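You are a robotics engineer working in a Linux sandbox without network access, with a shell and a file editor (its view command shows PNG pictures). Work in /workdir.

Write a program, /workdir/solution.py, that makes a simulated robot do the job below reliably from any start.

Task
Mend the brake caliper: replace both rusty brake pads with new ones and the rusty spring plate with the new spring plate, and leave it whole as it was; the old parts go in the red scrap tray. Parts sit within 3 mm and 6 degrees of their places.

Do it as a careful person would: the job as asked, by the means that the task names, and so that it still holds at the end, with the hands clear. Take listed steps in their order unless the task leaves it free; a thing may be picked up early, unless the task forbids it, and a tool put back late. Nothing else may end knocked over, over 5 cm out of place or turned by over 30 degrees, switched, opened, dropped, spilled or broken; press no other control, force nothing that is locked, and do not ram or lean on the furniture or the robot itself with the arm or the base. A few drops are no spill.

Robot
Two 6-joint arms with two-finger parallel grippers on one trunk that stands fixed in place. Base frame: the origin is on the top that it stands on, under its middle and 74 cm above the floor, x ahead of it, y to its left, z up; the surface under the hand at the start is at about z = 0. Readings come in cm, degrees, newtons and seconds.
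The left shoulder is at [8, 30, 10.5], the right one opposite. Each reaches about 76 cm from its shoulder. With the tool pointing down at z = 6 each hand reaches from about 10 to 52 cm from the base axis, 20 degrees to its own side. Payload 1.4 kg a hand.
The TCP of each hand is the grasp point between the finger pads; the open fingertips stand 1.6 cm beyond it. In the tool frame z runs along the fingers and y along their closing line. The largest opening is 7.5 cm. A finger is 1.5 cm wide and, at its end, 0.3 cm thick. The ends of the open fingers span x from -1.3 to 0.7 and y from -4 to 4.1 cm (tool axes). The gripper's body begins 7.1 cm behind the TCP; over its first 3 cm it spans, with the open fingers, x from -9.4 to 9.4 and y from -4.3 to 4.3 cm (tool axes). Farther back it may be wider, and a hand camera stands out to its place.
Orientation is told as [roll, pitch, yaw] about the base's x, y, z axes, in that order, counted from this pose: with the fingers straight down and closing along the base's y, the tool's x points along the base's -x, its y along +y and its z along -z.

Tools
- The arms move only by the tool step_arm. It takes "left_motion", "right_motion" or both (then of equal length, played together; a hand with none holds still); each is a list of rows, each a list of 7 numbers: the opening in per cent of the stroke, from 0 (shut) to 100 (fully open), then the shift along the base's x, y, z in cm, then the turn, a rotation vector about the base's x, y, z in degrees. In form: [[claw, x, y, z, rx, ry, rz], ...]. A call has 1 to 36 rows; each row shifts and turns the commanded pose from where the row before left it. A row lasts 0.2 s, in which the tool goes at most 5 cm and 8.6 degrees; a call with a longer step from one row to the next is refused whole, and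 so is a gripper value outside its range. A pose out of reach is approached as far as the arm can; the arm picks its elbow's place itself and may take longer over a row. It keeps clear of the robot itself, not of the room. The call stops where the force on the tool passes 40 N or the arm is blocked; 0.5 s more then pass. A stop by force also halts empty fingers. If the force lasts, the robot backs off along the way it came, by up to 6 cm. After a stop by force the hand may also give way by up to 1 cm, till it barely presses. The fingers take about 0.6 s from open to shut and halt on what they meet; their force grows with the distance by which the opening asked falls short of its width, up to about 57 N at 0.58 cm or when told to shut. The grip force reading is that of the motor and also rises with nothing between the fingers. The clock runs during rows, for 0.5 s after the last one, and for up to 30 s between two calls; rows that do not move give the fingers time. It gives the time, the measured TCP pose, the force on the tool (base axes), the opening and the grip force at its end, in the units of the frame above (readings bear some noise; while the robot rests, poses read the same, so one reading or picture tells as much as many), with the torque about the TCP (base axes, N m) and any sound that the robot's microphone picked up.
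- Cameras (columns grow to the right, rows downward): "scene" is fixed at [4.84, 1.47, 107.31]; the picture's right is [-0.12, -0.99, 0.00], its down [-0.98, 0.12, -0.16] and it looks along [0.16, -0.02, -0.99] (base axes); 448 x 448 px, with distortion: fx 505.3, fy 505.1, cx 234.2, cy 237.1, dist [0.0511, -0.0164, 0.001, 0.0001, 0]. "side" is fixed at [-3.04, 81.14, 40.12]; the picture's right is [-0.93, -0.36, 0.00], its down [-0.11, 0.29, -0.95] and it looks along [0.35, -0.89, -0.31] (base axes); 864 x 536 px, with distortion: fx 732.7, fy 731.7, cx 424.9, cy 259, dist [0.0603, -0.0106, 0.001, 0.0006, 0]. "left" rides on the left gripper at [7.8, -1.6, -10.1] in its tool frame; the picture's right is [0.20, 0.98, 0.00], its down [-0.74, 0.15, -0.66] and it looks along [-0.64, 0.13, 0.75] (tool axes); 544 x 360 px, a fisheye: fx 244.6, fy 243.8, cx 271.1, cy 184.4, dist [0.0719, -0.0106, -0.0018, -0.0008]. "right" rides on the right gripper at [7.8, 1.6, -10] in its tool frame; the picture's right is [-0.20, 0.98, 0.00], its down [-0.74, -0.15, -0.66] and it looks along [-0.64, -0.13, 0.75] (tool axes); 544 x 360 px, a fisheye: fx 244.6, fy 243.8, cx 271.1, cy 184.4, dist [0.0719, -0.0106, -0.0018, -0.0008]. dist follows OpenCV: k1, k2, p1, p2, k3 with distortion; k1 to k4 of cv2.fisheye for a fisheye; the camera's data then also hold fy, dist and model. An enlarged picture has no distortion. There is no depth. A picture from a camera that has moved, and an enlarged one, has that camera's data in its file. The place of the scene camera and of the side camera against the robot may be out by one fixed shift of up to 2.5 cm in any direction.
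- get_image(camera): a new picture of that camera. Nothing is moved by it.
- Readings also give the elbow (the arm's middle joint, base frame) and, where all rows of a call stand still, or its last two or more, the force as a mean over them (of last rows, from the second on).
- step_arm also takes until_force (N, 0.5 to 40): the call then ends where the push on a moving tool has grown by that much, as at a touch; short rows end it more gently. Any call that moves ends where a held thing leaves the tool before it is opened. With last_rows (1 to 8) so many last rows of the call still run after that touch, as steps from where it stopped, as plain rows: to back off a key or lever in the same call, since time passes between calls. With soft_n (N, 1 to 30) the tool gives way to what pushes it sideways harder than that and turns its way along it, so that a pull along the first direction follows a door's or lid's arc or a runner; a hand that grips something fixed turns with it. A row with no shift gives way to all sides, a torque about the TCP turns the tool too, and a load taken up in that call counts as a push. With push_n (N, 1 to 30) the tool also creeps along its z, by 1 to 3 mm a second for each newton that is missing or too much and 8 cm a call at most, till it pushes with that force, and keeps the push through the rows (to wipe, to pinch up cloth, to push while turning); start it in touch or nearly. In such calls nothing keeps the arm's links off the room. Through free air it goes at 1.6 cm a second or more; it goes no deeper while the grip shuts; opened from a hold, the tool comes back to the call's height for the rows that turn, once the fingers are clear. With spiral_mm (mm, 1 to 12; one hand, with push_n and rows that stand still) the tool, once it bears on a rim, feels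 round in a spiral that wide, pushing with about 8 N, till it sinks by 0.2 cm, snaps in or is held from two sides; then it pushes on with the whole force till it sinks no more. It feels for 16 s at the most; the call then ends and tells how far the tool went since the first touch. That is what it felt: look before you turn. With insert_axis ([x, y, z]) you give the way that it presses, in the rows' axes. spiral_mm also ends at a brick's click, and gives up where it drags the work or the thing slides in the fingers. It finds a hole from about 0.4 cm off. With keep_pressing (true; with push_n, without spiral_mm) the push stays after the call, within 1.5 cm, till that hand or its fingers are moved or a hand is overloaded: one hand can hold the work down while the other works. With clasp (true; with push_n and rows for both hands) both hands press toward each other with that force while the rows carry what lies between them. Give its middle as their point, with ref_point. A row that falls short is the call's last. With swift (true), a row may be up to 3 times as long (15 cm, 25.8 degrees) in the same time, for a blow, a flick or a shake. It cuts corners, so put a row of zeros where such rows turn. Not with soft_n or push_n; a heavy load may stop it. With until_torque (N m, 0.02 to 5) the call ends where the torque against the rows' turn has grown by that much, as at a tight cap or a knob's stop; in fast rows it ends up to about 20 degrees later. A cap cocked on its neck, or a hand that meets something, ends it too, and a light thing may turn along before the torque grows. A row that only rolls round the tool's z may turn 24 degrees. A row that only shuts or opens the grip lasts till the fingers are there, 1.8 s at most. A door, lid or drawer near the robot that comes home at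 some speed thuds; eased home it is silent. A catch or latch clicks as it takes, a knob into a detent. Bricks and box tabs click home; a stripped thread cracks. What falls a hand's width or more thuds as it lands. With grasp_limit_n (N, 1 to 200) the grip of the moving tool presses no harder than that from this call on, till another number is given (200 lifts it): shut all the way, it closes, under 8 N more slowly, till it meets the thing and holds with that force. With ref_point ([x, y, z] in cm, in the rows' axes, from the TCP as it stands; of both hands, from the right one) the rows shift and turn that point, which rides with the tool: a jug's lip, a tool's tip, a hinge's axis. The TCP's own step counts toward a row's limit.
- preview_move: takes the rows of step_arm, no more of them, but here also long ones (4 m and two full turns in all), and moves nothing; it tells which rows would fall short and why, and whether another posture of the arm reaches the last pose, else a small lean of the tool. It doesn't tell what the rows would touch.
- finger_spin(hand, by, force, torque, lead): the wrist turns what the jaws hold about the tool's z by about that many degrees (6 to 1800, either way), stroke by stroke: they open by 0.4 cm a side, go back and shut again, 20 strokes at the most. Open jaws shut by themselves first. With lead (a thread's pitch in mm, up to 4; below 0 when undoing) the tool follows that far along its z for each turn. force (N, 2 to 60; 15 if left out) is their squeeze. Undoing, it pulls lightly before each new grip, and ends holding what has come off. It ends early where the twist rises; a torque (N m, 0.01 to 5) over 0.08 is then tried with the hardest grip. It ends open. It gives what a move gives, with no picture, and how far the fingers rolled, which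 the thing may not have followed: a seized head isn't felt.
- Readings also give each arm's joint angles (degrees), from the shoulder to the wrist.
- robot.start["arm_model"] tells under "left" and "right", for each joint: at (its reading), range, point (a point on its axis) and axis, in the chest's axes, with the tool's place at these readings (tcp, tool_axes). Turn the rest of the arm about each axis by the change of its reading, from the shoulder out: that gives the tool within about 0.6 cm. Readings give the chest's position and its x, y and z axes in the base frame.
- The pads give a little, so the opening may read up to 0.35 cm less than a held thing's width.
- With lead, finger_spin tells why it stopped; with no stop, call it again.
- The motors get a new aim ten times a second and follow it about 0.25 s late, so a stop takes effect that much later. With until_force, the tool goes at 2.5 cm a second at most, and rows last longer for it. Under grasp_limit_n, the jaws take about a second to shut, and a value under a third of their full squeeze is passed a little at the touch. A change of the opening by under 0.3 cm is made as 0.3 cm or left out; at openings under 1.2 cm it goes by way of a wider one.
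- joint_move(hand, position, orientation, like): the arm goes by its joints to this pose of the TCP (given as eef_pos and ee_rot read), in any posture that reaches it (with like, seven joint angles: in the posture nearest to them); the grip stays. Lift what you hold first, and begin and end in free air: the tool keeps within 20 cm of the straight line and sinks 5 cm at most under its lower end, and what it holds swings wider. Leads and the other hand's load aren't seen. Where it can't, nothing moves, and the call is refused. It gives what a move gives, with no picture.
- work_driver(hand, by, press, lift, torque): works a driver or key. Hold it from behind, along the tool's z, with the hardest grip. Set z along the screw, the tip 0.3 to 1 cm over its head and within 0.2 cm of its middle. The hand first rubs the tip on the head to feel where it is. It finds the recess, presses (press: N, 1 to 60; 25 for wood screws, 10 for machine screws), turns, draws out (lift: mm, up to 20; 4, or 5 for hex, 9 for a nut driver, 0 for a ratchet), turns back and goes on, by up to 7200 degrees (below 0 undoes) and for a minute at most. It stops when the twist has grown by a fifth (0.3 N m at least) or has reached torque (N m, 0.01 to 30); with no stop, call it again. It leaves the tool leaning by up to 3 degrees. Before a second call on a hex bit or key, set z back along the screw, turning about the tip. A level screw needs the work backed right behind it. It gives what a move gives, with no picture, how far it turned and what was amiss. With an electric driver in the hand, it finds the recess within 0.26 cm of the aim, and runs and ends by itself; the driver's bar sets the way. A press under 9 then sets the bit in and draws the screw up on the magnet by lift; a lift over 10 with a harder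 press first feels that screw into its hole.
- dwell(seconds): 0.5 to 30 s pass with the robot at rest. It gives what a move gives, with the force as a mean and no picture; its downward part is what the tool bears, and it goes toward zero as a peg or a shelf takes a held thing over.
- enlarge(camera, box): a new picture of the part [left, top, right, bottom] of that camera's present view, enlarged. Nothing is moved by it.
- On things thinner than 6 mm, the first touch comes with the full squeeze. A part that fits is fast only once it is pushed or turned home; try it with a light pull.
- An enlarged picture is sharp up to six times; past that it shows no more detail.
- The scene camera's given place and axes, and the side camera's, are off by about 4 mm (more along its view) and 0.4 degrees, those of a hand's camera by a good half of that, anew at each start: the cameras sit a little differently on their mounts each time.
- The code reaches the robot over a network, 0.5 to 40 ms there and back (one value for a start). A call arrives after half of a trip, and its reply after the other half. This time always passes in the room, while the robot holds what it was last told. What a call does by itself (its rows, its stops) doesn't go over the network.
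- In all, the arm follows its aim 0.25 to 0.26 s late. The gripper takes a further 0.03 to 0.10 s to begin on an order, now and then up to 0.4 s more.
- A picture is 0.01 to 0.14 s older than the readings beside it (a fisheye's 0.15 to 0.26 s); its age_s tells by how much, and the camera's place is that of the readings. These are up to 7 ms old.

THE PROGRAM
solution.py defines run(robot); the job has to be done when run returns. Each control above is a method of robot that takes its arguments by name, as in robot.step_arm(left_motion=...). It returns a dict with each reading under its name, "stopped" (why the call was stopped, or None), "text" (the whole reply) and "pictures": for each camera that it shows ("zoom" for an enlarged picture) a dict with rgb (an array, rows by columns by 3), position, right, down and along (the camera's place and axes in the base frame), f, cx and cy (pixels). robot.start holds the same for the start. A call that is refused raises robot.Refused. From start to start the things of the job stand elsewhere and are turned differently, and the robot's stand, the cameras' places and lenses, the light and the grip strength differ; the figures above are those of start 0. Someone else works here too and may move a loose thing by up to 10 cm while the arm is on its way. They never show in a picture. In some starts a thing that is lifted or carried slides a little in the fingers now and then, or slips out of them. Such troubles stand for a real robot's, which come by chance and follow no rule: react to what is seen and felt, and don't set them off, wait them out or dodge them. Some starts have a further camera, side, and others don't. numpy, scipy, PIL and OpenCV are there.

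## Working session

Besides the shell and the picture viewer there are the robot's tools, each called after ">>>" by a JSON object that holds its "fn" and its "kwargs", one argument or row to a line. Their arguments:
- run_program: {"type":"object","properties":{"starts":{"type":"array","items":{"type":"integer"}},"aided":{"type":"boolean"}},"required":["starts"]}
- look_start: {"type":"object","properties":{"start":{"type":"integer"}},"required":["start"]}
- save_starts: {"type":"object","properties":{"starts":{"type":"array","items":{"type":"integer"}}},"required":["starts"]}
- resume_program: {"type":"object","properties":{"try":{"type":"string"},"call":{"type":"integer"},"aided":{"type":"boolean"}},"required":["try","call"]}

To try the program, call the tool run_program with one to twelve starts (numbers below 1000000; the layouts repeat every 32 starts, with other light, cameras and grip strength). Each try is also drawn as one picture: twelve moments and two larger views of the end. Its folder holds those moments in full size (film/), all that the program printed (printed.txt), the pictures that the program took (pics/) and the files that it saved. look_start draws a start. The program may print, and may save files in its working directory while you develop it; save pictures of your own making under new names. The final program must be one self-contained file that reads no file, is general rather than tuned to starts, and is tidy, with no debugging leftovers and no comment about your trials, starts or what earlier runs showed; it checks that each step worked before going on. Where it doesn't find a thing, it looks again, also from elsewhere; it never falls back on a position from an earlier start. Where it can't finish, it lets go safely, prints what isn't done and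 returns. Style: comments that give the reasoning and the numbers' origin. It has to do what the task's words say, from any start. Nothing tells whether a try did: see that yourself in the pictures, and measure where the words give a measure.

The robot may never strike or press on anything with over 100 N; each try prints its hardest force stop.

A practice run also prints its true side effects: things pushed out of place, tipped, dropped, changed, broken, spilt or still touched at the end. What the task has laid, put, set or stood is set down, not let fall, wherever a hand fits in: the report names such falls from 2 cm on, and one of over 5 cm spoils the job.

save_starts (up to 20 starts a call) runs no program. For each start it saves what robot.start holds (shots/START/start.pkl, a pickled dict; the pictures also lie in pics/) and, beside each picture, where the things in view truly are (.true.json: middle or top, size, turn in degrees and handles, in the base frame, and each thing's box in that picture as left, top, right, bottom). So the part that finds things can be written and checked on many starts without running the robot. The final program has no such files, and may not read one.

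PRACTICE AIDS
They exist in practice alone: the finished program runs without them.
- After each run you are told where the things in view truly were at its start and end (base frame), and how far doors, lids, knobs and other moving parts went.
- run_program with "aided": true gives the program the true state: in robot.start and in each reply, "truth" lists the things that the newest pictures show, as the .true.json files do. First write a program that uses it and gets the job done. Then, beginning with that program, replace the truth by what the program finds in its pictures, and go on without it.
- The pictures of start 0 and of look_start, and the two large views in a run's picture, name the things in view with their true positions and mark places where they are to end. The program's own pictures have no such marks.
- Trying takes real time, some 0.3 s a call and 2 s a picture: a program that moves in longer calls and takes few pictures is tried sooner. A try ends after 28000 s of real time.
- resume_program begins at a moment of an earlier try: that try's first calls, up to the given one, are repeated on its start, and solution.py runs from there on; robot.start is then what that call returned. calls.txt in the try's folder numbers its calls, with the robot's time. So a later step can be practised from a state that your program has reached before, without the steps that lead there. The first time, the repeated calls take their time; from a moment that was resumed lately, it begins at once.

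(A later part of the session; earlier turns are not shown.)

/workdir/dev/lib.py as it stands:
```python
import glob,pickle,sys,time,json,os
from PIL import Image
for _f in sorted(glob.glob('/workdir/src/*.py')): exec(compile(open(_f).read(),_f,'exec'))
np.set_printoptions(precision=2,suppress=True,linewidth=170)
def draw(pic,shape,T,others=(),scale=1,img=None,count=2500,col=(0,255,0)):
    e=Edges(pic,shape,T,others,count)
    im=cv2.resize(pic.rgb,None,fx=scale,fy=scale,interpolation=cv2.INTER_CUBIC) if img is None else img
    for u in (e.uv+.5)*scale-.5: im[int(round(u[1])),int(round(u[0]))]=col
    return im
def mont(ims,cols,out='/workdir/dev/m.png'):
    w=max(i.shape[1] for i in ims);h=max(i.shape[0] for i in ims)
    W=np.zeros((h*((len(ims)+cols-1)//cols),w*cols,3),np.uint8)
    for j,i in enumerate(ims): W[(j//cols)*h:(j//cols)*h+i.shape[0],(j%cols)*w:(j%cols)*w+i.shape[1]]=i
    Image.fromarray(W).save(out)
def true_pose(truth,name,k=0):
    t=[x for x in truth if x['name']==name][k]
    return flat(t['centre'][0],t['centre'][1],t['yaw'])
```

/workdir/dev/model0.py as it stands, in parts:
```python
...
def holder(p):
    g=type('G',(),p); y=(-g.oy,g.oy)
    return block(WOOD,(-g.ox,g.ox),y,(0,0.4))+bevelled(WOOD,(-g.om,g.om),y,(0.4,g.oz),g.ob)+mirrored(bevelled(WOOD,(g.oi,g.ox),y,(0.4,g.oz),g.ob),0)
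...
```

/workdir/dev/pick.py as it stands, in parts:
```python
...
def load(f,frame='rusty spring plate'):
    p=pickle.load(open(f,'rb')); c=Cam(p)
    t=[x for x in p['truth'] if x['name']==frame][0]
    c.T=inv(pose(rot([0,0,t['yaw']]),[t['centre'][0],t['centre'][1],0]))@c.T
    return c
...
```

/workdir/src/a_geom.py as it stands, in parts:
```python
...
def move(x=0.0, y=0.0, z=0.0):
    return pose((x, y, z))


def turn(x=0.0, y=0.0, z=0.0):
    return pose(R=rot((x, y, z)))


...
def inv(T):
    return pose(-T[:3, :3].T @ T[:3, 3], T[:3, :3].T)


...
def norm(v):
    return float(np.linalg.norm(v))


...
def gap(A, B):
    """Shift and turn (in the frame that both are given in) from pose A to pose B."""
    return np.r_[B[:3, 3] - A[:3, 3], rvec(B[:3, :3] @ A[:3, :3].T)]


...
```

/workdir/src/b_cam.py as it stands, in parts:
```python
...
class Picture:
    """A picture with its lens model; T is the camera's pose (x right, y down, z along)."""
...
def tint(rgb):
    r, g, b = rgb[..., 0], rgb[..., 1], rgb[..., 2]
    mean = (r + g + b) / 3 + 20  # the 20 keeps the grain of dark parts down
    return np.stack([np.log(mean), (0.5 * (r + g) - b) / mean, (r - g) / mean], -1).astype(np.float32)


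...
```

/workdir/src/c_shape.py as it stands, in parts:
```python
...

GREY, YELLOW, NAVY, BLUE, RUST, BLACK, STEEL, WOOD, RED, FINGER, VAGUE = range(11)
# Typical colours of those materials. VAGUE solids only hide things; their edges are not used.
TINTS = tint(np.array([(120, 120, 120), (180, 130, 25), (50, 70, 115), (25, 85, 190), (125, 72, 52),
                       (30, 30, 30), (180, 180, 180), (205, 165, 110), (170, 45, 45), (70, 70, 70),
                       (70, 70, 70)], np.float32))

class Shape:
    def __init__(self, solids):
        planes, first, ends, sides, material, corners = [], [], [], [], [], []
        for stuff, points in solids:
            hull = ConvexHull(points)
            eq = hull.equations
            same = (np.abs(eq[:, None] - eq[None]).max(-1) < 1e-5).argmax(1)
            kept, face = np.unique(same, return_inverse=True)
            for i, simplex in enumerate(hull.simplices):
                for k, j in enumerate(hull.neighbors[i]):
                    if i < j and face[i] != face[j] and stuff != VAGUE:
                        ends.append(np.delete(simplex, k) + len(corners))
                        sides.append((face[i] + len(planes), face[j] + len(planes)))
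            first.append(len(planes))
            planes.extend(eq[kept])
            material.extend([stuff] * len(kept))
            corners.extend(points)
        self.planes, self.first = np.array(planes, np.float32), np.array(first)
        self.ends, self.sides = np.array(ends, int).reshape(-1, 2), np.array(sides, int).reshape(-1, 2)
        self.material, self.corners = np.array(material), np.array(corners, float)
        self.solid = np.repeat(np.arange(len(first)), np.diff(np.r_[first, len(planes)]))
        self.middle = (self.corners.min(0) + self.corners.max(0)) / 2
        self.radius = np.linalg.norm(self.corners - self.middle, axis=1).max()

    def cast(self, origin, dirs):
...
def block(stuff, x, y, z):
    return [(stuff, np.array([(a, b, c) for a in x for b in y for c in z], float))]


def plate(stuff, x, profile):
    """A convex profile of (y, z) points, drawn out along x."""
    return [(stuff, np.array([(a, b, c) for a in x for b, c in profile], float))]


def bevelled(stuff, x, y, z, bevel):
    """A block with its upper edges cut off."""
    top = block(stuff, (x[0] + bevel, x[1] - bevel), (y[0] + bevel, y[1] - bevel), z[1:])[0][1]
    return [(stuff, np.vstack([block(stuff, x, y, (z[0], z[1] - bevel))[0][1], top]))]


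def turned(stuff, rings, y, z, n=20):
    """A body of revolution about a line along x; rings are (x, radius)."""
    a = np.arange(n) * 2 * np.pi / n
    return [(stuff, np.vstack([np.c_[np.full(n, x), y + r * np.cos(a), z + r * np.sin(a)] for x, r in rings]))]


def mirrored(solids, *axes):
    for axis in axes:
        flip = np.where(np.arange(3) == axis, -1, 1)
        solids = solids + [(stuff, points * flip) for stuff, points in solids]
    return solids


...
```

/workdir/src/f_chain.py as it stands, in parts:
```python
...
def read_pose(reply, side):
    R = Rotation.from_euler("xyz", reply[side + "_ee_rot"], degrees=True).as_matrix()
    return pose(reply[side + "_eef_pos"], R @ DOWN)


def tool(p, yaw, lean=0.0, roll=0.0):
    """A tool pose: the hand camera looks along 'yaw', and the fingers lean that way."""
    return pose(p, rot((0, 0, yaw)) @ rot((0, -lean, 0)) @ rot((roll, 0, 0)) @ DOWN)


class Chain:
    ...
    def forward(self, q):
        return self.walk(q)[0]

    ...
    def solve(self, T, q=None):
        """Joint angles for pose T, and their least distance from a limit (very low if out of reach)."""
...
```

>>> {"fn": "run_program", "kwargs": {
  "starts": [1,2,7]
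}}

```text
start 1: the program ran to its end; ended at 154 s after 170 calls; force stops 0; side effects: none; picture: runs/010_start1/film.png
truly, at the start (base frame, cm): new blue brake pad middle [30.3, 31.2, 4.8], turned -59.0 degrees; new blue brake pad middle [27.5, 36.0, 4.8], turned 121.0 degrees; new spring plate middle [26.6, 52.0, 1.7], turned -5.0 degrees; pad pin middle [27.7, 6.1, 8.4], turned -90.0 degrees; pad pin middle [35.3, 6.1, 8.4], turned -90.0 degrees; rusty brake pad middle [31.5, 5.2, 7.2], turned -90.0 degrees; rusty brake pad middle [31.5, 8.8, 7.2], turned 90.0 degrees; rusty spring plate middle [31.5, 7.0, 8.9], turned -90.0 degrees; red scrap tray inside top [35.0, -24.5, 0.4], turned -90.0 degrees; red scrap tray middle [35.0, -24.5, 1.8], turned -90.0 degrees; pad holder middle [28.9, 33.6, 1.2], turned -59.0 degrees; leaflet middle [55.2, 16.3, 13.3], turned -77.0 degrees; caliper brush middle [62.9, -35.5, 1.9], turned -81.0 degrees; pad paste tub middle [66.0, 49.0, 2.8], turned -102.0 degrees; caliper cleaner aerosol middle [67.0, 62.0, 10.0], turned -82.0 degrees
truly, at the end (base frame, cm): new blue brake pad middle [30.3, 31.2, 4.8], turned -59.0 degrees; new blue brake pad middle [27.5, 36.0, 4.8], turned 121.0 degrees; new spring plate middle [26.6, 52.0, 1.7], turned -5.0 degrees; pad pin middle [27.7, 6.1, 8.4], turned -90.0 degrees; pad pin middle [35.3, 6.1, 8.4], turned -90.0 degrees; rusty brake pad middle [31.5, 5.2, 7.2], turned -90.0 degrees; rusty brake pad middle [31.5, 8.8, 7.2], turned 90.0 degrees; rusty spring plate middle [31.5, 7.0, 8.9], turned -90.0 degrees; red scrap tray inside top [35.0, -24.5, 0.4], turned -90.0 degrees; red scrap tray middle [35.0, -24.5, 1.8], turned -90.0 degrees; caliper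 brush middle [62.9, -35.5, 1.9], turned -81.0 degrees; leaflet middle [55.2, 16.3, 13.3], turned -77.0 degrees; pad holder middle [28.9, 33.6, 1.2], turned -59.0 degrees

start 2: the program ran to its end; ended at 155 s after 170 calls; force stops 0; side effects: none; picture: runs/010_start2/film.png
truly, at the start (base frame, cm): new blue brake pad middle [25.2, 21.4, 4.8], turned -74.0 degrees; new blue brake pad middle [23.7, 26.8, 4.8], turned 106.0 degrees; new spring plate middle [38.6, 42.9, 1.7], turned 122.0 degrees; pad pin middle [27.7, 6.1, 8.4], turned -90.0 degrees; pad pin middle [35.3, 6.1, 8.4], turned -90.0 degrees; rusty brake pad middle [31.5, 5.2, 7.2], turned -90.0 degrees; rusty brake pad middle [31.5, 8.8, 7.2], turned 90.0 degrees; rusty spring plate middle [31.5, 7.0, 8.9], turned -90.0 degrees; red scrap tray inside top [35.0, -24.5, 0.4], turned -90.0 degrees; red scrap tray middle [35.0, -24.5, 1.8], turned -90.0 degrees; pad holder middle [24.4, 24.1, 1.2], turned -74.0 degrees; leaflet middle [54.3, 11.8, 13.3], turned -92.0 degrees; caliper brush middle [62.9, -35.5, 1.9], turned -81.0 degrees; pad paste tub middle [66.0, 49.0, 2.8], turned -102.0 degrees; caliper cleaner aerosol middle [67.0, 62.0, 10.0], turned -82.0 degrees
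truly, at the end (base frame, cm): new blue brake pad middle [25.2, 21.4, 4.8], turned -74.0 degrees; new blue brake pad middle [23.7, 26.8, 4.8], turned 106.0 degrees; new spring plate middle [38.6, 42.9, 1.7], turned 122.0 degrees; pad pin middle [27.7, 6.1, 8.4], turned -90.0 degrees; pad pin middle [35.3, 6.1, 8.4], turned -90.0 degrees; rusty brake pad middle [31.5, 5.2, 7.2], turned -90.0 degrees; rusty brake pad middle [31.5, 8.8, 7.2], turned 90.0 degrees; rusty spring plate middle [31.5, 7.0, 8.9], turned -90.0 degrees; red scrap tray inside top [35.0, -24.5, 0.4], turned -90.0 degrees; red scrap tray middle [35.0, -24.5, 1.8], turned -90.0 degrees; pad holder middle [24.4, 24.1, 1.2], turned -74.0 degrees; caliper brush middle [62.9, -35.5, 1.9], turned -81.0 degrees; leaflet middle [54.3, 11.8, 13.3], turned -92.0 degrees

start 7: the program ran to its end; ended at 155 s after 170 calls; force stops 0; side effects: none; picture: runs/010_start7/film.png
truly, at the start (base frame, cm): new blue brake pad middle [30.2, 20.8, 4.8], turned -97.0 degrees; new blue brake pad middle [30.9, 26.3, 4.8], turned 83.0 degrees; new spring plate middle [27.6, 36.6, 1.7], turned 65.0 degrees; pad pin middle [27.7, 6.1, 8.4], turned -90.0 degrees; pad pin middle [35.3, 6.1, 8.4], turned -90.0 degrees; rusty brake pad middle [31.5, 5.2, 7.2], turned -90.0 degrees; rusty brake pad middle [31.5, 8.8, 7.2], turned 90.0 degrees; rusty spring plate middle [31.5, 7.0, 8.9], turned -90.0 degrees; red scrap tray inside top [35.0, -24.5, 0.4], turned -90.0 degrees; red scrap tray middle [35.0, -24.5, 1.8], turned -90.0 degrees; pad holder middle [30.5, 23.5, 1.2], turned -97.0 degrees; leaflet middle [56.3, 16.2, 13.3], turned -95.0 degrees; caliper brush middle [62.9, -35.5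, 1.9], turned -81.0 degrees; pad paste tub middle [66.0, 49.0, 2.8], turned -102.0 degrees; caliper cleaner aerosol middle [67.0, 62.0, 10.0], turned -82.0 degrees
truly, at the end (base frame, cm): new blue brake pad middle [30.2, 20.8, 4.8], turned -97.0 degrees; new blue brake pad middle [30.9, 26.3, 4.8], turned 83.0 degrees; new spring plate middle [27.6, 36.6, 1.7], turned 65.0 degrees; pad pin middle [27.7, 6.1, 8.4], turned -90.0 degrees; pad pin middle [35.3, 6.1, 8.4], turned -90.0 degrees; rusty brake pad middle [31.5, 5.2, 7.2], turned -90.0 degrees; rusty brake pad middle [31.5, 8.8, 7.2], turned 90.0 degrees; rusty spring plate middle [31.5, 7.0, 8.9], turned -90.0 degrees; red scrap tray inside top [35.0, -24.5, 0.4], turned -90.0 degrees; red scrap tray middle [35.0, -24.5, 1.8], turned -90.0 degrees; pad holder middle [30.5, 23.5, 1.2], turned -97.0 degrees; caliper brush middle [62.9, -35.5, 1.9], turned -81.0 degrees; leaflet middle [56.3, 16.2, 13.3], turned -95.0 degrees
```

```bash
cd /workdir; python3 -c "import matplotlib; print(matplotlib.__version__)"; cat > dev/plot.py <<'E'
import numpy as np, cv2
def scatter(series,xr,yr,w=400,h=300,title='',lines=False):
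    im=np.full((h,w,3),255,np.uint8); X=lambda x:int((x-xr[0])/(xr[1]-xr[0])*(w-1)); Y=lambda y:int((h-1)*(1-(y-yr[0])/(yr[1]-yr[0])))
    def ticks(r):
        s=10**np.floor(np.log10((r[1]-r[0])/2)); s*=.5 if (r[1]-r[0])/s<5 else 1 if (r[1]-r[0])/s<12 else 2
        return np.arange(np.ceil(r[0]/s)*s,r[1]+1e-9,s)
    for x in ticks(xr): cv2.line(im,(X(x),0),(X(x),h),(120,)*3 if abs(x)<1e-9 else (220,)*3); cv2.putText(im,'%g'%round(x,3),(X(x),h-3),0,.35,(0,0,0))
    for y in ticks(yr): cv2.line(im,(0,Y(y)),(w,Y(y)),(120,)*3 if abs(y)<1e-9 else (220,)*3); cv2.putText(im,'%g'%round(y,3),(2,Y(y)),0,.35,(0,0,0))
    C=[(220,0,0),(0,150,0),(0,0,220),(200,120,0),(160,0,160),(0,150,150)]
    for k,(x,y) in enumerate(series):
        P=[(X(a),Y(b)) for a,b in zip(x,y)]
        for p in P: cv2.circle(im,p,2,C[k%6],-1)
        if lines: cv2.polylines(im,[np.array(P,np.int32)],False,C[k%6])
    cv2.putText(im,title,(40,14),0,.5,(0,0,0)); return im
E
python3 - <<'E'
exec(open('/workdir/dev/lib.py').read()); exec(open('/workdir/dev/plot.py').read())
D=[np.load(f'runs/010_start{k}/steps.npy') for k in (1,2,7)]
mont([scatter([(d[:,0,j],d[:,1,j]-d[:,0,j]) for d in D],(-2.4,2.4),(-1.2,1.2),500,380,f'j{j} err vs step') for j in range(6)],3)
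for d in D: print(np.abs(d[::5,2]-d[::5,1]).mean(0),np.abs(d[::5,2]-d[::5,1]).max(0))
E
```

```text
[0.05 0.06 0.07 0.12 0.11 0.1 ] [0.25 0.25 0.39 0.7  0.39 0.43]
[0.05 0.05 0.05 0.08 0.1  0.08] [0.26 0.21 0.19 0.23 0.46 0.28]
[0.04 0.04 0.06 0.11 0.09 0.09] [0.24 0.16 0.26 0.6  0.51 0.28]Traceback (most recent call last):
  File "<string>", line 1, in <module>
    import matplotlib; print(matplotlib.__version__)
    ^^^^^^^^^^^^^^^^^
ModuleNotFoundError: No module named 'matplotlib'
```

View /workdir/dev/m.png

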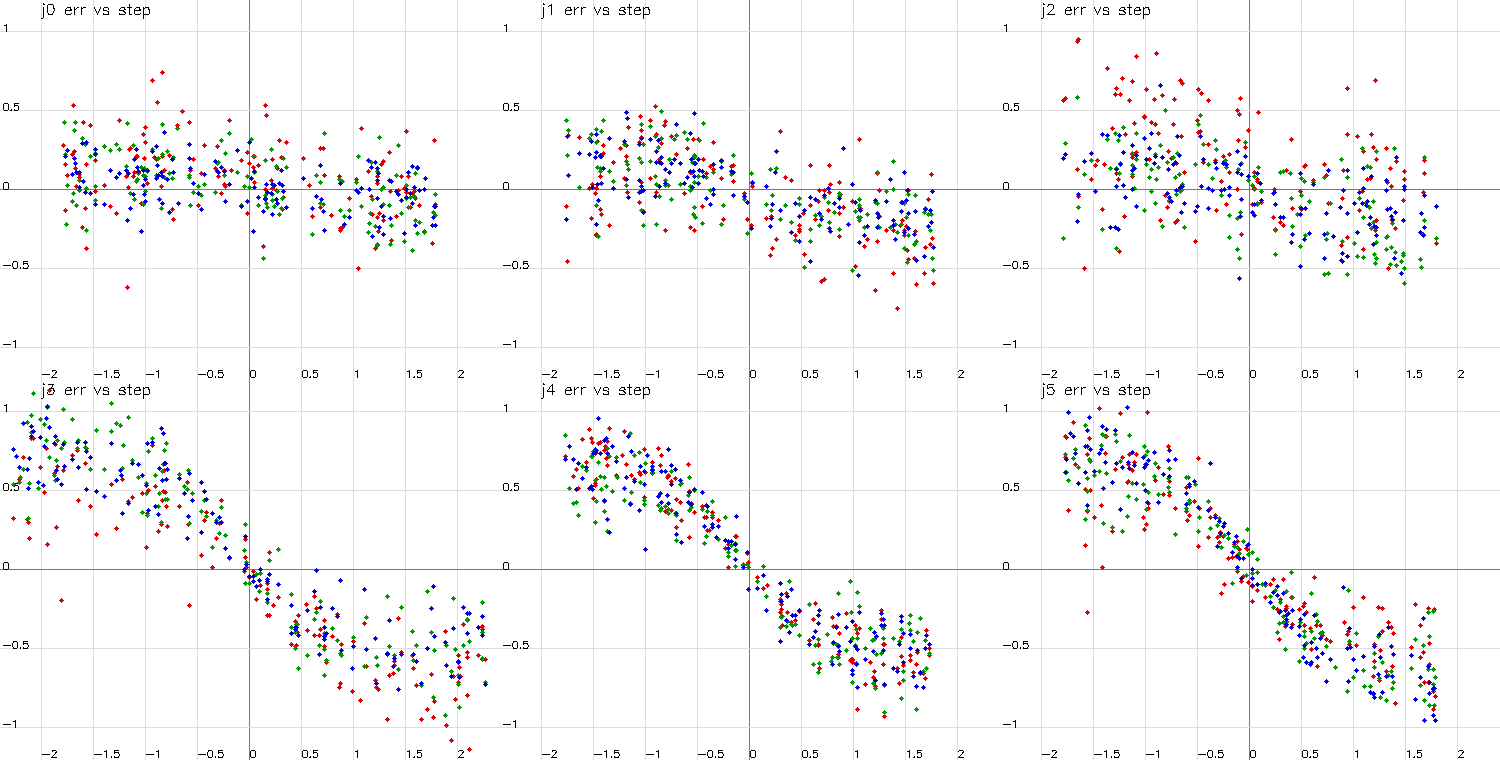

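```bash
cd /workdir && python3 - <<'E'
exec(open('/workdir/dev/lib.py').read()); exec(open('/workdir/dev/plot.py').read())
D=[np.load(f'runs/010_start{k}/steps.npy') for k in (1,2,7)]
for d in D:
    s,a,bf=d[:,0],d[:,1],d[:,3]; e=a-s; R=[]
    for j in range(6):
        A=np.c_[np.tanh(s[:,j]/.7),np.ones(len(s))]; x=np.linalg.lstsq(A,e[:,j],rcond=None)[0]; r=e[:,j]-A@x; R.append(r)
        B=np.c_[A,s,bf]; y=np.linalg.lstsq(B,e[:,j],rcond=None)[0]
        print(j,x,'%.2f'%r.std(),'rest0/1 %.2f %.2f'%(r[::2].std(),r[1::2].std()),'ac %.2f'%np.corrcoef(r[1:],r[:-1])[0,1],'%.2f'%(e[:,j]-B@y).std(),y[2:])
    print(np.corrcoef(R))
print([np.corrcoef(D[0][:,1,j]-D[0][:,0,j],D[1][:,1,j]-D[1][:,0,j])[0,1].round(2) for j in range(6)])
E
```

```text
0 [-0.09  0.08] 0.22 rest0/1 0.20 0.23 ac 0.56 0.17 [ 0.09  0.   -0.01  0.02 -0.01  0.01 -0.55 -0.09  0.02 -0.01  0.01  0.01]
1 [-0.2  -0.05] 0.22 rest0/1 0.20 0.23 ac 0.45 0.18 [-0.01  0.02 -0.03 -0.03 -0.    0.03  0.19 -0.19  0.22  0.09 -0.02 -0.01]
2 [-0.16  0.16] 0.29 rest0/1 0.28 0.30 ac 0.48 0.24 [-0.01  0.04 -0.04  0.04 -0.01 -0.   -0.25 -0.04 -0.48 -0.05 -0.   -0.01]
3 [-0.59 -0.05] 0.20 rest0/1 0.19 0.20 ac 0.20 0.18 [ 0.   -0.04  0.   -0.06  0.01 -0.01  0.16  0.14  0.16  0.12 -0.02 -0.02]
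4 [-0.64  0.04] 0.12 rest0/1 0.12 0.13 ac 0.13 0.12 [ 0.01 -0.01  0.    0.01 -0.09  0.   -0.14 -0.07 -0.02 -0.03  0.02 -0.02]
5 [-0.56  0.02] 0.19 rest0/1 0.17 0.22 ac 0.21 0.16 [ 0.04  0.01  0.    0.02 -0.02 -0.05 -0.39 -0.1  -0.05 -0.01 -0.01  0.09]
[[ 1.   -0.14  0.15 -0.12  0.65  0.72]
 [-0.14  1.   -0.8   0.31 -0.15 -0.1 ]
 [ 0.15 -0.8   1.   -0.59  0.13  0.12]
 [-0.12  0.31 -0.59  1.   -0.13 -0.14]
 [ 0.65 -0.15  0.13 -0.13  1.    0.51]
 [ 0.72 -0.1   0.12 -0.14  0.51  1.  ]]
0 [-0.11  0.03] 0.17 rest0/1 0.16 0.17 ac 0.29 0.15 [ 0.02  0.01 -0.01  0.   -0.02 -0.01 -0.26 -0.11 -0.13 -0.03  0.09 -0.02]
1 [-0.19 -0.02] 0.16 rest0/1 0.17 0.16 ac 0.31 0.15 [-0.   -0.01  0.    0.02 -0.02  0.   -0.02 -0.11  0.11  0.04  0.01 -0.01]
2 [-0.2  -0.04] 0.21 rest0/1 0.22 0.21 ac 0.41 0.20 [ 0.    0.01 -0.04 -0.    0.02 -0.    0.04 -0.01 -0.33 -0.04 -0.04 -0.01]
3 [-0.65  0.08] 0.17 rest0/1 0.16 0.19 ac 0.14 0.15 [-0.01 -0.    0.02 -0.04 -0.03  0.    0.02  0.1   0.28  0.11  0.02 -0.  ]
4 [-0.57  0.01] 0.15 rest0/1 0.13 0.16 ac -0.16 0.14 [-0.    0.    0.02  0.    0.03 -0.01  0.03 -0.01 -0.08 -0.02  0.06 -0.01]
5 [-0.64  0.01] 0.15 rest0/1 0.14 0.16 ac 0.09 0.15 [ 0.   -0.   -0.    0.   -0.   -0.   -0.18 -0.04  0.01 -0.03  0.04  0.04]
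[[ 1.   -0.09  0.14 -0.07  0.64  0.57]
 [-0.09  1.   -0.74  0.5  -0.13 -0.1 ]
 [ 0.14 -0.74  1.   -0.66  0.15  0.01]
 [-0.07  0.5  -0.66  1.    0.02  0.06]
 [ 0.64 -0.13  0.15  0.02  1.    0.45]
 [ 0.57 -0.1   0.01  0.06  0.45  1.  ]]
0 [-0.08  0.02] 0.13 rest0/1 0.11 0.14 ac 0.17 0.12 [-0.02  0.01  0.01 -0.   -0.01 -0.01 -0.09  0.04 -0.03 -0.02  0.06 -0.01]
1 [-0.18 -0.01] 0.15 rest0/1 0.13 0.16 ac 0.05 0.14 [-0.01  0.   -0.02 -0.    0.02 -0.    0.06 -0.08  0.12  0.06  0.01 -0.01]
2 [-0.16 -0.03] 0.18 rest0/1 0.17 0.18 ac 0.13 0.16 [ 0.01  0.02  0.11  0.01 -0.01  0.02  0.02  0.14 -0.16 -0.08  0.03  0.02]
3 [-0.6   0.09] 0.15 rest0/1 0.15 0.15 ac 0.06 0.13 [-0.01 -0.02  0.01 -0.05  0.01 -0.02  0.06 -0.05  0.09  0.14 -0.02 -0.05]
4 [-0.59  0.04] 0.14 rest0/1 0.12 0.15 ac 0.09 0.13 [ 0.   -0.01  0.02 -0.   -0.06 -0.02 -0.06  0.    0.07 -0.02  0.06 -0.02]
5 [-0.71  0.03] 0.13 rest0/1 0.10 0.15 ac -0.06 0.13 [ 0.03  0.    0.01 -0.   -0.01 -0.06  0.01 -0.04 -0.06 -0.03  0.01  0.  ]
[[ 1.   -0.2   0.09 -0.03  0.68  0.5 ]
 [-0.2   1.   -0.76  0.5  -0.12 -0.16]
 [ 0.09 -0.76  1.   -0.62  0.03  0.05]
 [-0.03  0.5  -0.62  1.    0.02  0.  ]
 [ 0.68 -0.12  0.03  0.02  1.    0.35]
 [ 0.5  -0.16  0.05  0.    0.35  1.  ]]
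[np.float64(0.16), np.float64(0.35), np.float64(0.02), np.float64(0.71), np.float64(0.77), np.float64(0.61)]
```

```bash
cd /workdir && python3 - <<'E'
exec(open('/workdir/dev/lib.py').read()); exec(open('/workdir/dev/plot.py').read())
ims=[]
for k in (1,2,7):
    d=np.load(f'runs/010_start{k}/steps.npy'); ch=Chain(pickle.load(open(f'shots/{k}/start.pkl','rb')),'left')
    s,a=d[:,0],d[:,1]; r=a-s+np.array([.09,.19,.17,.6,.6,.63])*np.tanh(s/.7); C=[]
    for i,x in enumerate(r):
        q0=ch.solve(tool([28,26,19],-10,22) if i<70 else tool([30,10,19],-70,22))[0]
        C.append(gap(ch.forward(q0),ch.forward(q0+x)))
    C=np.array(C); print(C.std(0),[np.corrcoef(C[1:,j],C[:-1,j])[0,1].round(2) for j in range(6)])
    ims+=[scatter([(np.arange(140),C[:,j]) for j in range(3)],(0,140),(-.5,.5),750,250,'pos',True),scatter([(np.arange(140),C[:,j]) for j in range(3,6)],(0,140),(-1,1),750,250,'rot',True)]
mont(ims,2)
E
sed -n 20,24p runs/010_start1/calls.txt
```

```text
[0.1  0.09 0.08 0.12 0.16 0.15] [np.float64(0.6), np.float64(0.5), np.float64(0.46), np.float64(0.25), np.float64(0.03), np.float64(0.05)]
[0.07 0.06 0.07 0.14 0.16 0.14] [np.float64(0.21), np.float64(0.29), np.float64(0.43), np.float64(-0.06), np.float64(-0.12), np.float64(0.05)]
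[0.06 0.05 0.05 0.13 0.15 0.12] [np.float64(0.05), np.float64(0.24), np.float64(0.07), np.float64(0.14), np.float64(-0.07), np.float64(-0.02)]
20 19.4 s step_arm
21 20.6 s step_arm
22 21.3 s step_arm
23 22.2 s step_arm
24 22.9 s step_arm
```

View /workdir/dev/m.png

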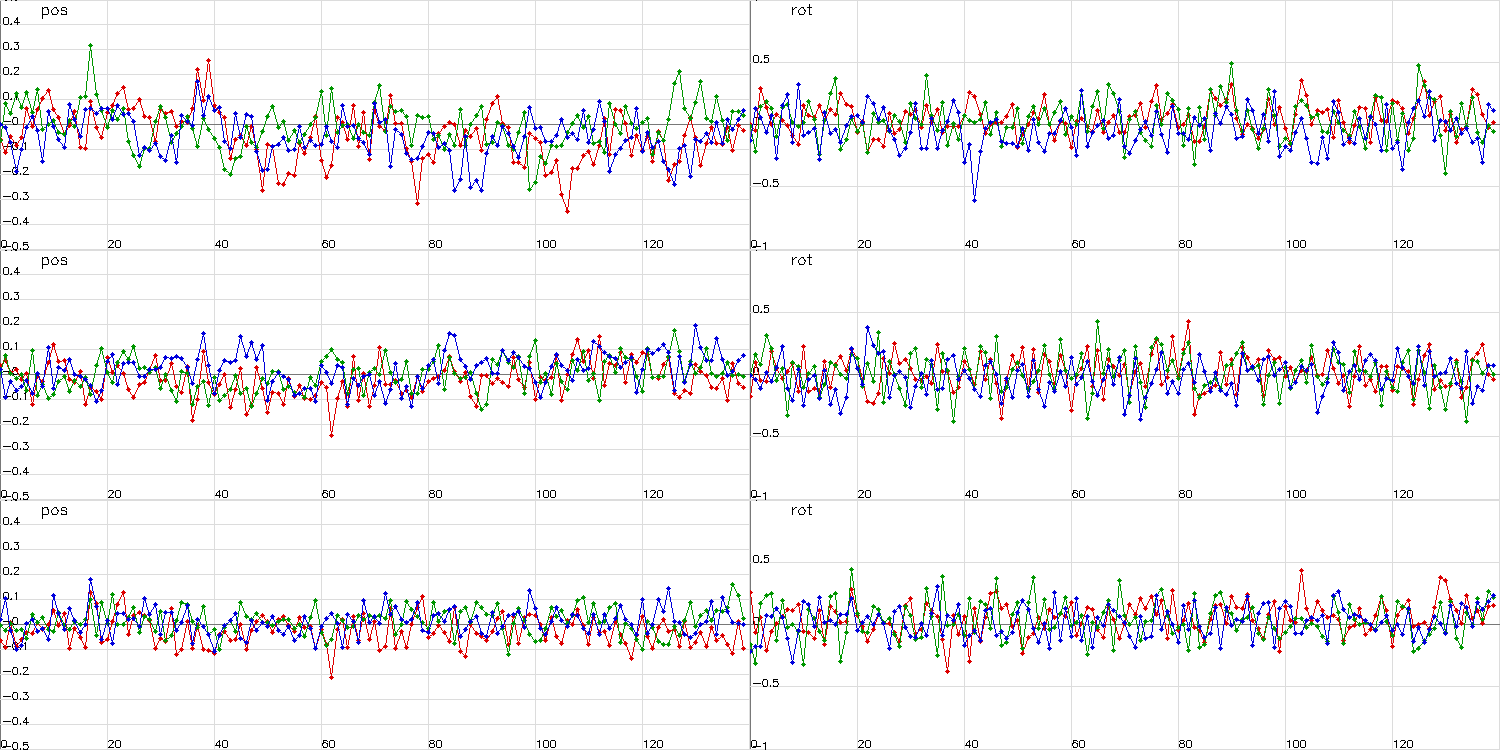

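```bash
cd /workdir
python3 - <<'E'
import re
s=open('src/c_shape.py').read()
s=s.replace('''GREY, YELLOW, NAVY, BLUE, RUST, BLACK, STEEL, WOOD, RED, FINGER, VAGUE = range(11)
# Typical colours of those materials. VAGUE solids only hide things; their edges are not used.
TINTS = tint(np.array([(120, 120, 120), (180, 130, 25), (50, 70, 115), (25, 85, 190), (125, 72, 52),
                       (30, 30, 30), (180, 180, 180), (205, 165, 110), (170, 45, 45), (70, 70, 70),
                       (70, 70, 70)], np.float32))''','''# The materials and their typical colours; GREY is the bench and the robot.
GREY, YELLOW, NAVY, BLUE, RUST, BLACK, STEEL, WOOD, RED = range(9)
TINTS = tint(np.array([(120, 120, 120), (180, 130, 25), (50, 70, 115), (25, 85, 190), (125, 72, 52),
                       (30, 30, 30), (180, 180, 180), (205, 165, 110), (170, 45, 45)], np.float32))''')
s=s.replace(" and stuff != VAGUE","")
s=s.replace('''        self.middle = (self.corners.min(0) + self.corners.max(0)) / 2
        self.radius = np.linalg.norm(self.corners - self.middle, axis=1).max()
''','''        self.low, self.high = self.corners.min(0), self.corners.max(0)
        self.middle = (self.low + self.high) / 2
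        self.radius = np.linalg.norm(self.corners - self.middle, axis=1).max()

    def outline(self, spacing):
        """Points along all edges, one to a cube of that size; they stand for the shape in clearance tests."""
        a, b = self.corners[self.ends[:, 0]], self.corners[self.ends[:, 1]]
        lines = [np.linspace(p, q, int(2 * norm(q - p) / spacing) + 2) for p, q in zip(a, b)]
        P = np.vstack([self.corners, *lines])
        return P[np.unique(np.floor(P / spacing), axis=0, return_index=True)[1]]
''')
open('src/c_shape.py','w').write(s)
E
cat > src/d_parts.py <<'E'
# ---------------------------------------------------------------------------
# The things of the job. Their sizes were measured in close-up pictures.
# The caliper's frame has its origin on the bench under its middle, x along the
# pins toward their heads, y along the pads and z up.
# ---------------------------------------------------------------------------

WALL_IN, WALL_OUT, WALL_TOP = 2.63, 4.0, 9.4  # the two walls that carry the pins
WINDOW, BRIDGE_TOP = 5.08, 9.0                # the bridges join the walls at y = +-WINDOW
DISC_TOP = 6.6
PAD_HEIGHT, PAD_PLATE, PAD_TAB = 8.8, 0.5, 2.4
HANDLE_HEIGHT, HANDLE_WIDTH = 3.4, 1.6        # the block on the spring plate
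SHAFT, HEAD, HEAD_RADIUS = 8.5, 2.2, 0.63     # a pin
TRAY_FLOOR, TRAY_RIM, TRAY_INSIDE = 0.4, 3.5, (10.2, 11.2)

# Where the parts sit in the caliper, and the new pads in their holder.
PAD_SEATS = [turn(z=a) @ move(2.57, 0, 2.8) for a in (0, 180)]
SPRING_SEAT = move(z=7.2)
PIN_SEATS = [move(WALL_OUT, y, 8.48) for y in (-3.8, 3.8)]
HOLDER_SEATS = [turn(z=a) @ move(3.56, 0, 0.4) for a in (0, 180)]


def caliper_solids():
    x = (WALL_IN, WALL_OUT)
    quarter = plate(YELLOW, x, [(2.9, 1), (5.2, 1), (7.2, 4), (7.2, 8.4), (6.2, WALL_TOP), (3.3, WALL_TOP), (2.9, 9)])
    quarter += plate(YELLOW, x, [(1.8, 1), (2.9, 1), (2.9, 6.3), (1.8, 4.8)])
    quarter += turned(YELLOW, [(WALL_OUT, 2.0), (5.45, 2.0), (6.1, 1.6)], 3.9, 4.1)
    quarter += turned(BLACK, [(WALL_OUT, 0.68), (4.45, 0.68)], 6.3, 6.6, 6)
    quarter += block(YELLOW, (1.08, WALL_IN), (WINDOW, 6.4), (1, 6.8))
    bridge = plate(YELLOW, (-WALL_IN, WALL_IN), [(WINDOW, 6.8), (7.2, 6.8), (7.2, 8.4), (6.6, BRIDGE_TOP),
                                                 (WINDOW + 0.3, BRIDGE_TOP), (WINDOW, BRIDGE_TOP - 0.3)])
    return (bevelled(NAVY, (-8.5, 8.5), (-8.8, 8.8), (0, 1), 0.2) + mirrored(quarter, 0, 1) + mirrored(bridge, 1)
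            + mirrored(block(YELLOW, x, (-1.8, 1.8), (1, 4.8)), 0) + block(BLACK, (-1, 1), (-8, 8), (1, DISC_TOP)))


def pad_solids(stuff):
    """The origin is at the foot of the plate's back; the lining faces -x."""
    x, top = (-PAD_PLATE, 0), PAD_HEIGHT
    half = plate(stuff, x, [(1.2, 5.2), (1.8, 5.2), (1.2, 6)])
    half += plate(stuff, x, [(2.8, 5.2), (4.8, 5.2), (4.8, 6.2), (4.4, 6.6), (3.2, 6.6), (2.8, 6.2)])
    tab = plate(stuff, x, [(-1.2, 5.2), (1.2, 5.2), (1.2, top - 0.5), (0.7, top), (-0.7, top), (-1.2, top - 0.5)])
    return (block(stuff, x, (-5, 5), (0, 5.2)) + tab + mirrored(half, 1)
            + bevelled(BLACK, (-1.5, -PAD_PLATE), (-4.7, 4.7), (0, 4.4), 0.13))


def spring_solids(stuff):
    """The origin is under the handle; the wings, which the pins hold down, lie along y."""
    half = block(stuff, (-1.95, 1.95), (0.78, 1.6), (0, 0.14))
    half += plate(stuff, (-0.9, 0.9), [(1.6, 0), (1.46, 0.14), (2.0, 0.88), (2.05, 0.74)])
    half += block(stuff, (-0.9, 0.9), (2.0, 4.9), (0.74, 0.88))
    return block(stuff, (-0.9, 0.9), (-HANDLE_WIDTH / 2, HANDLE_WIDTH / 2), (0, HANDLE_HEIGHT)) + mirrored(half, 1)


def pin_solids():
    """The origin is on the axis where the head begins; the shaft points along -x."""
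    return (turned(BLACK, [(0, HEAD_RADIUS), (HEAD, HEAD_RADIUS)], 0, 0)
            + turned(STEEL, [(0, 0.24), (0.45 - SHAFT, 0.24), (-SHAFT, 0.04)], 0, 0))


def holder_solids():
    y = (-5.6, 5.6)
    return (block(WOOD, (-5, 5), y, (0, 0.4)) + block(WOOD, (-1.95, 1.95), y, (0.4, 2.35))
            + mirrored(block(WOOD, (3.7, 5), y, (0.4, 2.35)), 0))


def tray_solids():
    (a, b), z = TRAY_INSIDE, (0, TRAY_RIM)
    return (block(RED, (-a, a), (-b, b), (0, TRAY_FLOOR)) + mirrored(block(RED, (a, 11), (-12, 12), z), 0)
            + mirrored(block(RED, (-a, a), (b, 12), z), 1))


def finger_solids():
    """In the tool's frame, shut: a blade that flares away from the camera. Rows are z, x from, x to, thickness."""
    cuts = [(1.6, -0.45, 0.7, 0.25), (0.3, -1.55, 0.8, 0.5), (-3.8, -5, 1.15, 2.2), (-5.3, -9.2, 1.5, 2.3)]
    rings = [[(x, y, z) for x in (x0, x1) for y in (0, thick)] for z, x0, x1, thick in cuts]
    return [(GREY, np.array(a + b, float)) for a, b in zip(rings, rings[1:])]


def palm_solids():
    """The rest of the hand: rail, housing, motor and the camera on its bracket."""
    return (block(GREY, (-9.4, 1.9), (-5.5, 5.5), (-7.1, -5.2)) + block(GREY, (-9.4, 1.9), (-4.3, 4.3), (-10.1, -7.1))
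            + block(GREY, (-8, -0.4), (-3.8, 3.8), (-19, -10.1)))


CALIPER, HOLDER, TRAY, PIN = map(Shape, (caliper_solids(), holder_solids(), tray_solids(), pin_solids()))
OLD_PAD, NEW_PAD = Shape(pad_solids(RUST)), Shape(pad_solids(BLUE))
OLD_SPRING, NEW_SPRING = Shape(spring_solids(RUST)), Shape(spring_solids(STEEL))
FINGERS = [Shape([half]) for half in []] or [Shape(mirrored(finger_solids(), 1)[k:k + 3]) for k in (0, 3)]
PALM = Shape(palm_solids())
CAMERA = Shape(block(GREY, (0, 9.6), (-2.9, 2.9), (-13, -9.8)))


E
sed -i 's/FINGERS = \[Shape(\[half\]) for half in \[\]\] or /FINGERS = /' src/d_parts.py
python3 - <<'E'
exec(open('/workdir/dev/lib.py').read())
# overlay hand model on side pictures at start
ims=[]
for k in (0,5,14,29):
    st=pickle.load(open(f'shots/{k}/start.pkl','rb'))
    if 'side' not in st['pictures']: continue
    pic=Picture(st['pictures']['side']); im=None
    for h in ('left','right'):
        T=inv(pic.T)@read_pose(st,h)
        for S,M in [(FINGERS[0],move(y=3.75)),(FINGERS[1],move(y=-3.75)),(PALM,move()),(CAMERA,move())]:
            im=draw(pic,S,T@M,img=im,scale=1)
    ims.append(im)
mont(ims,2)
E
```

```text
(no output)
```

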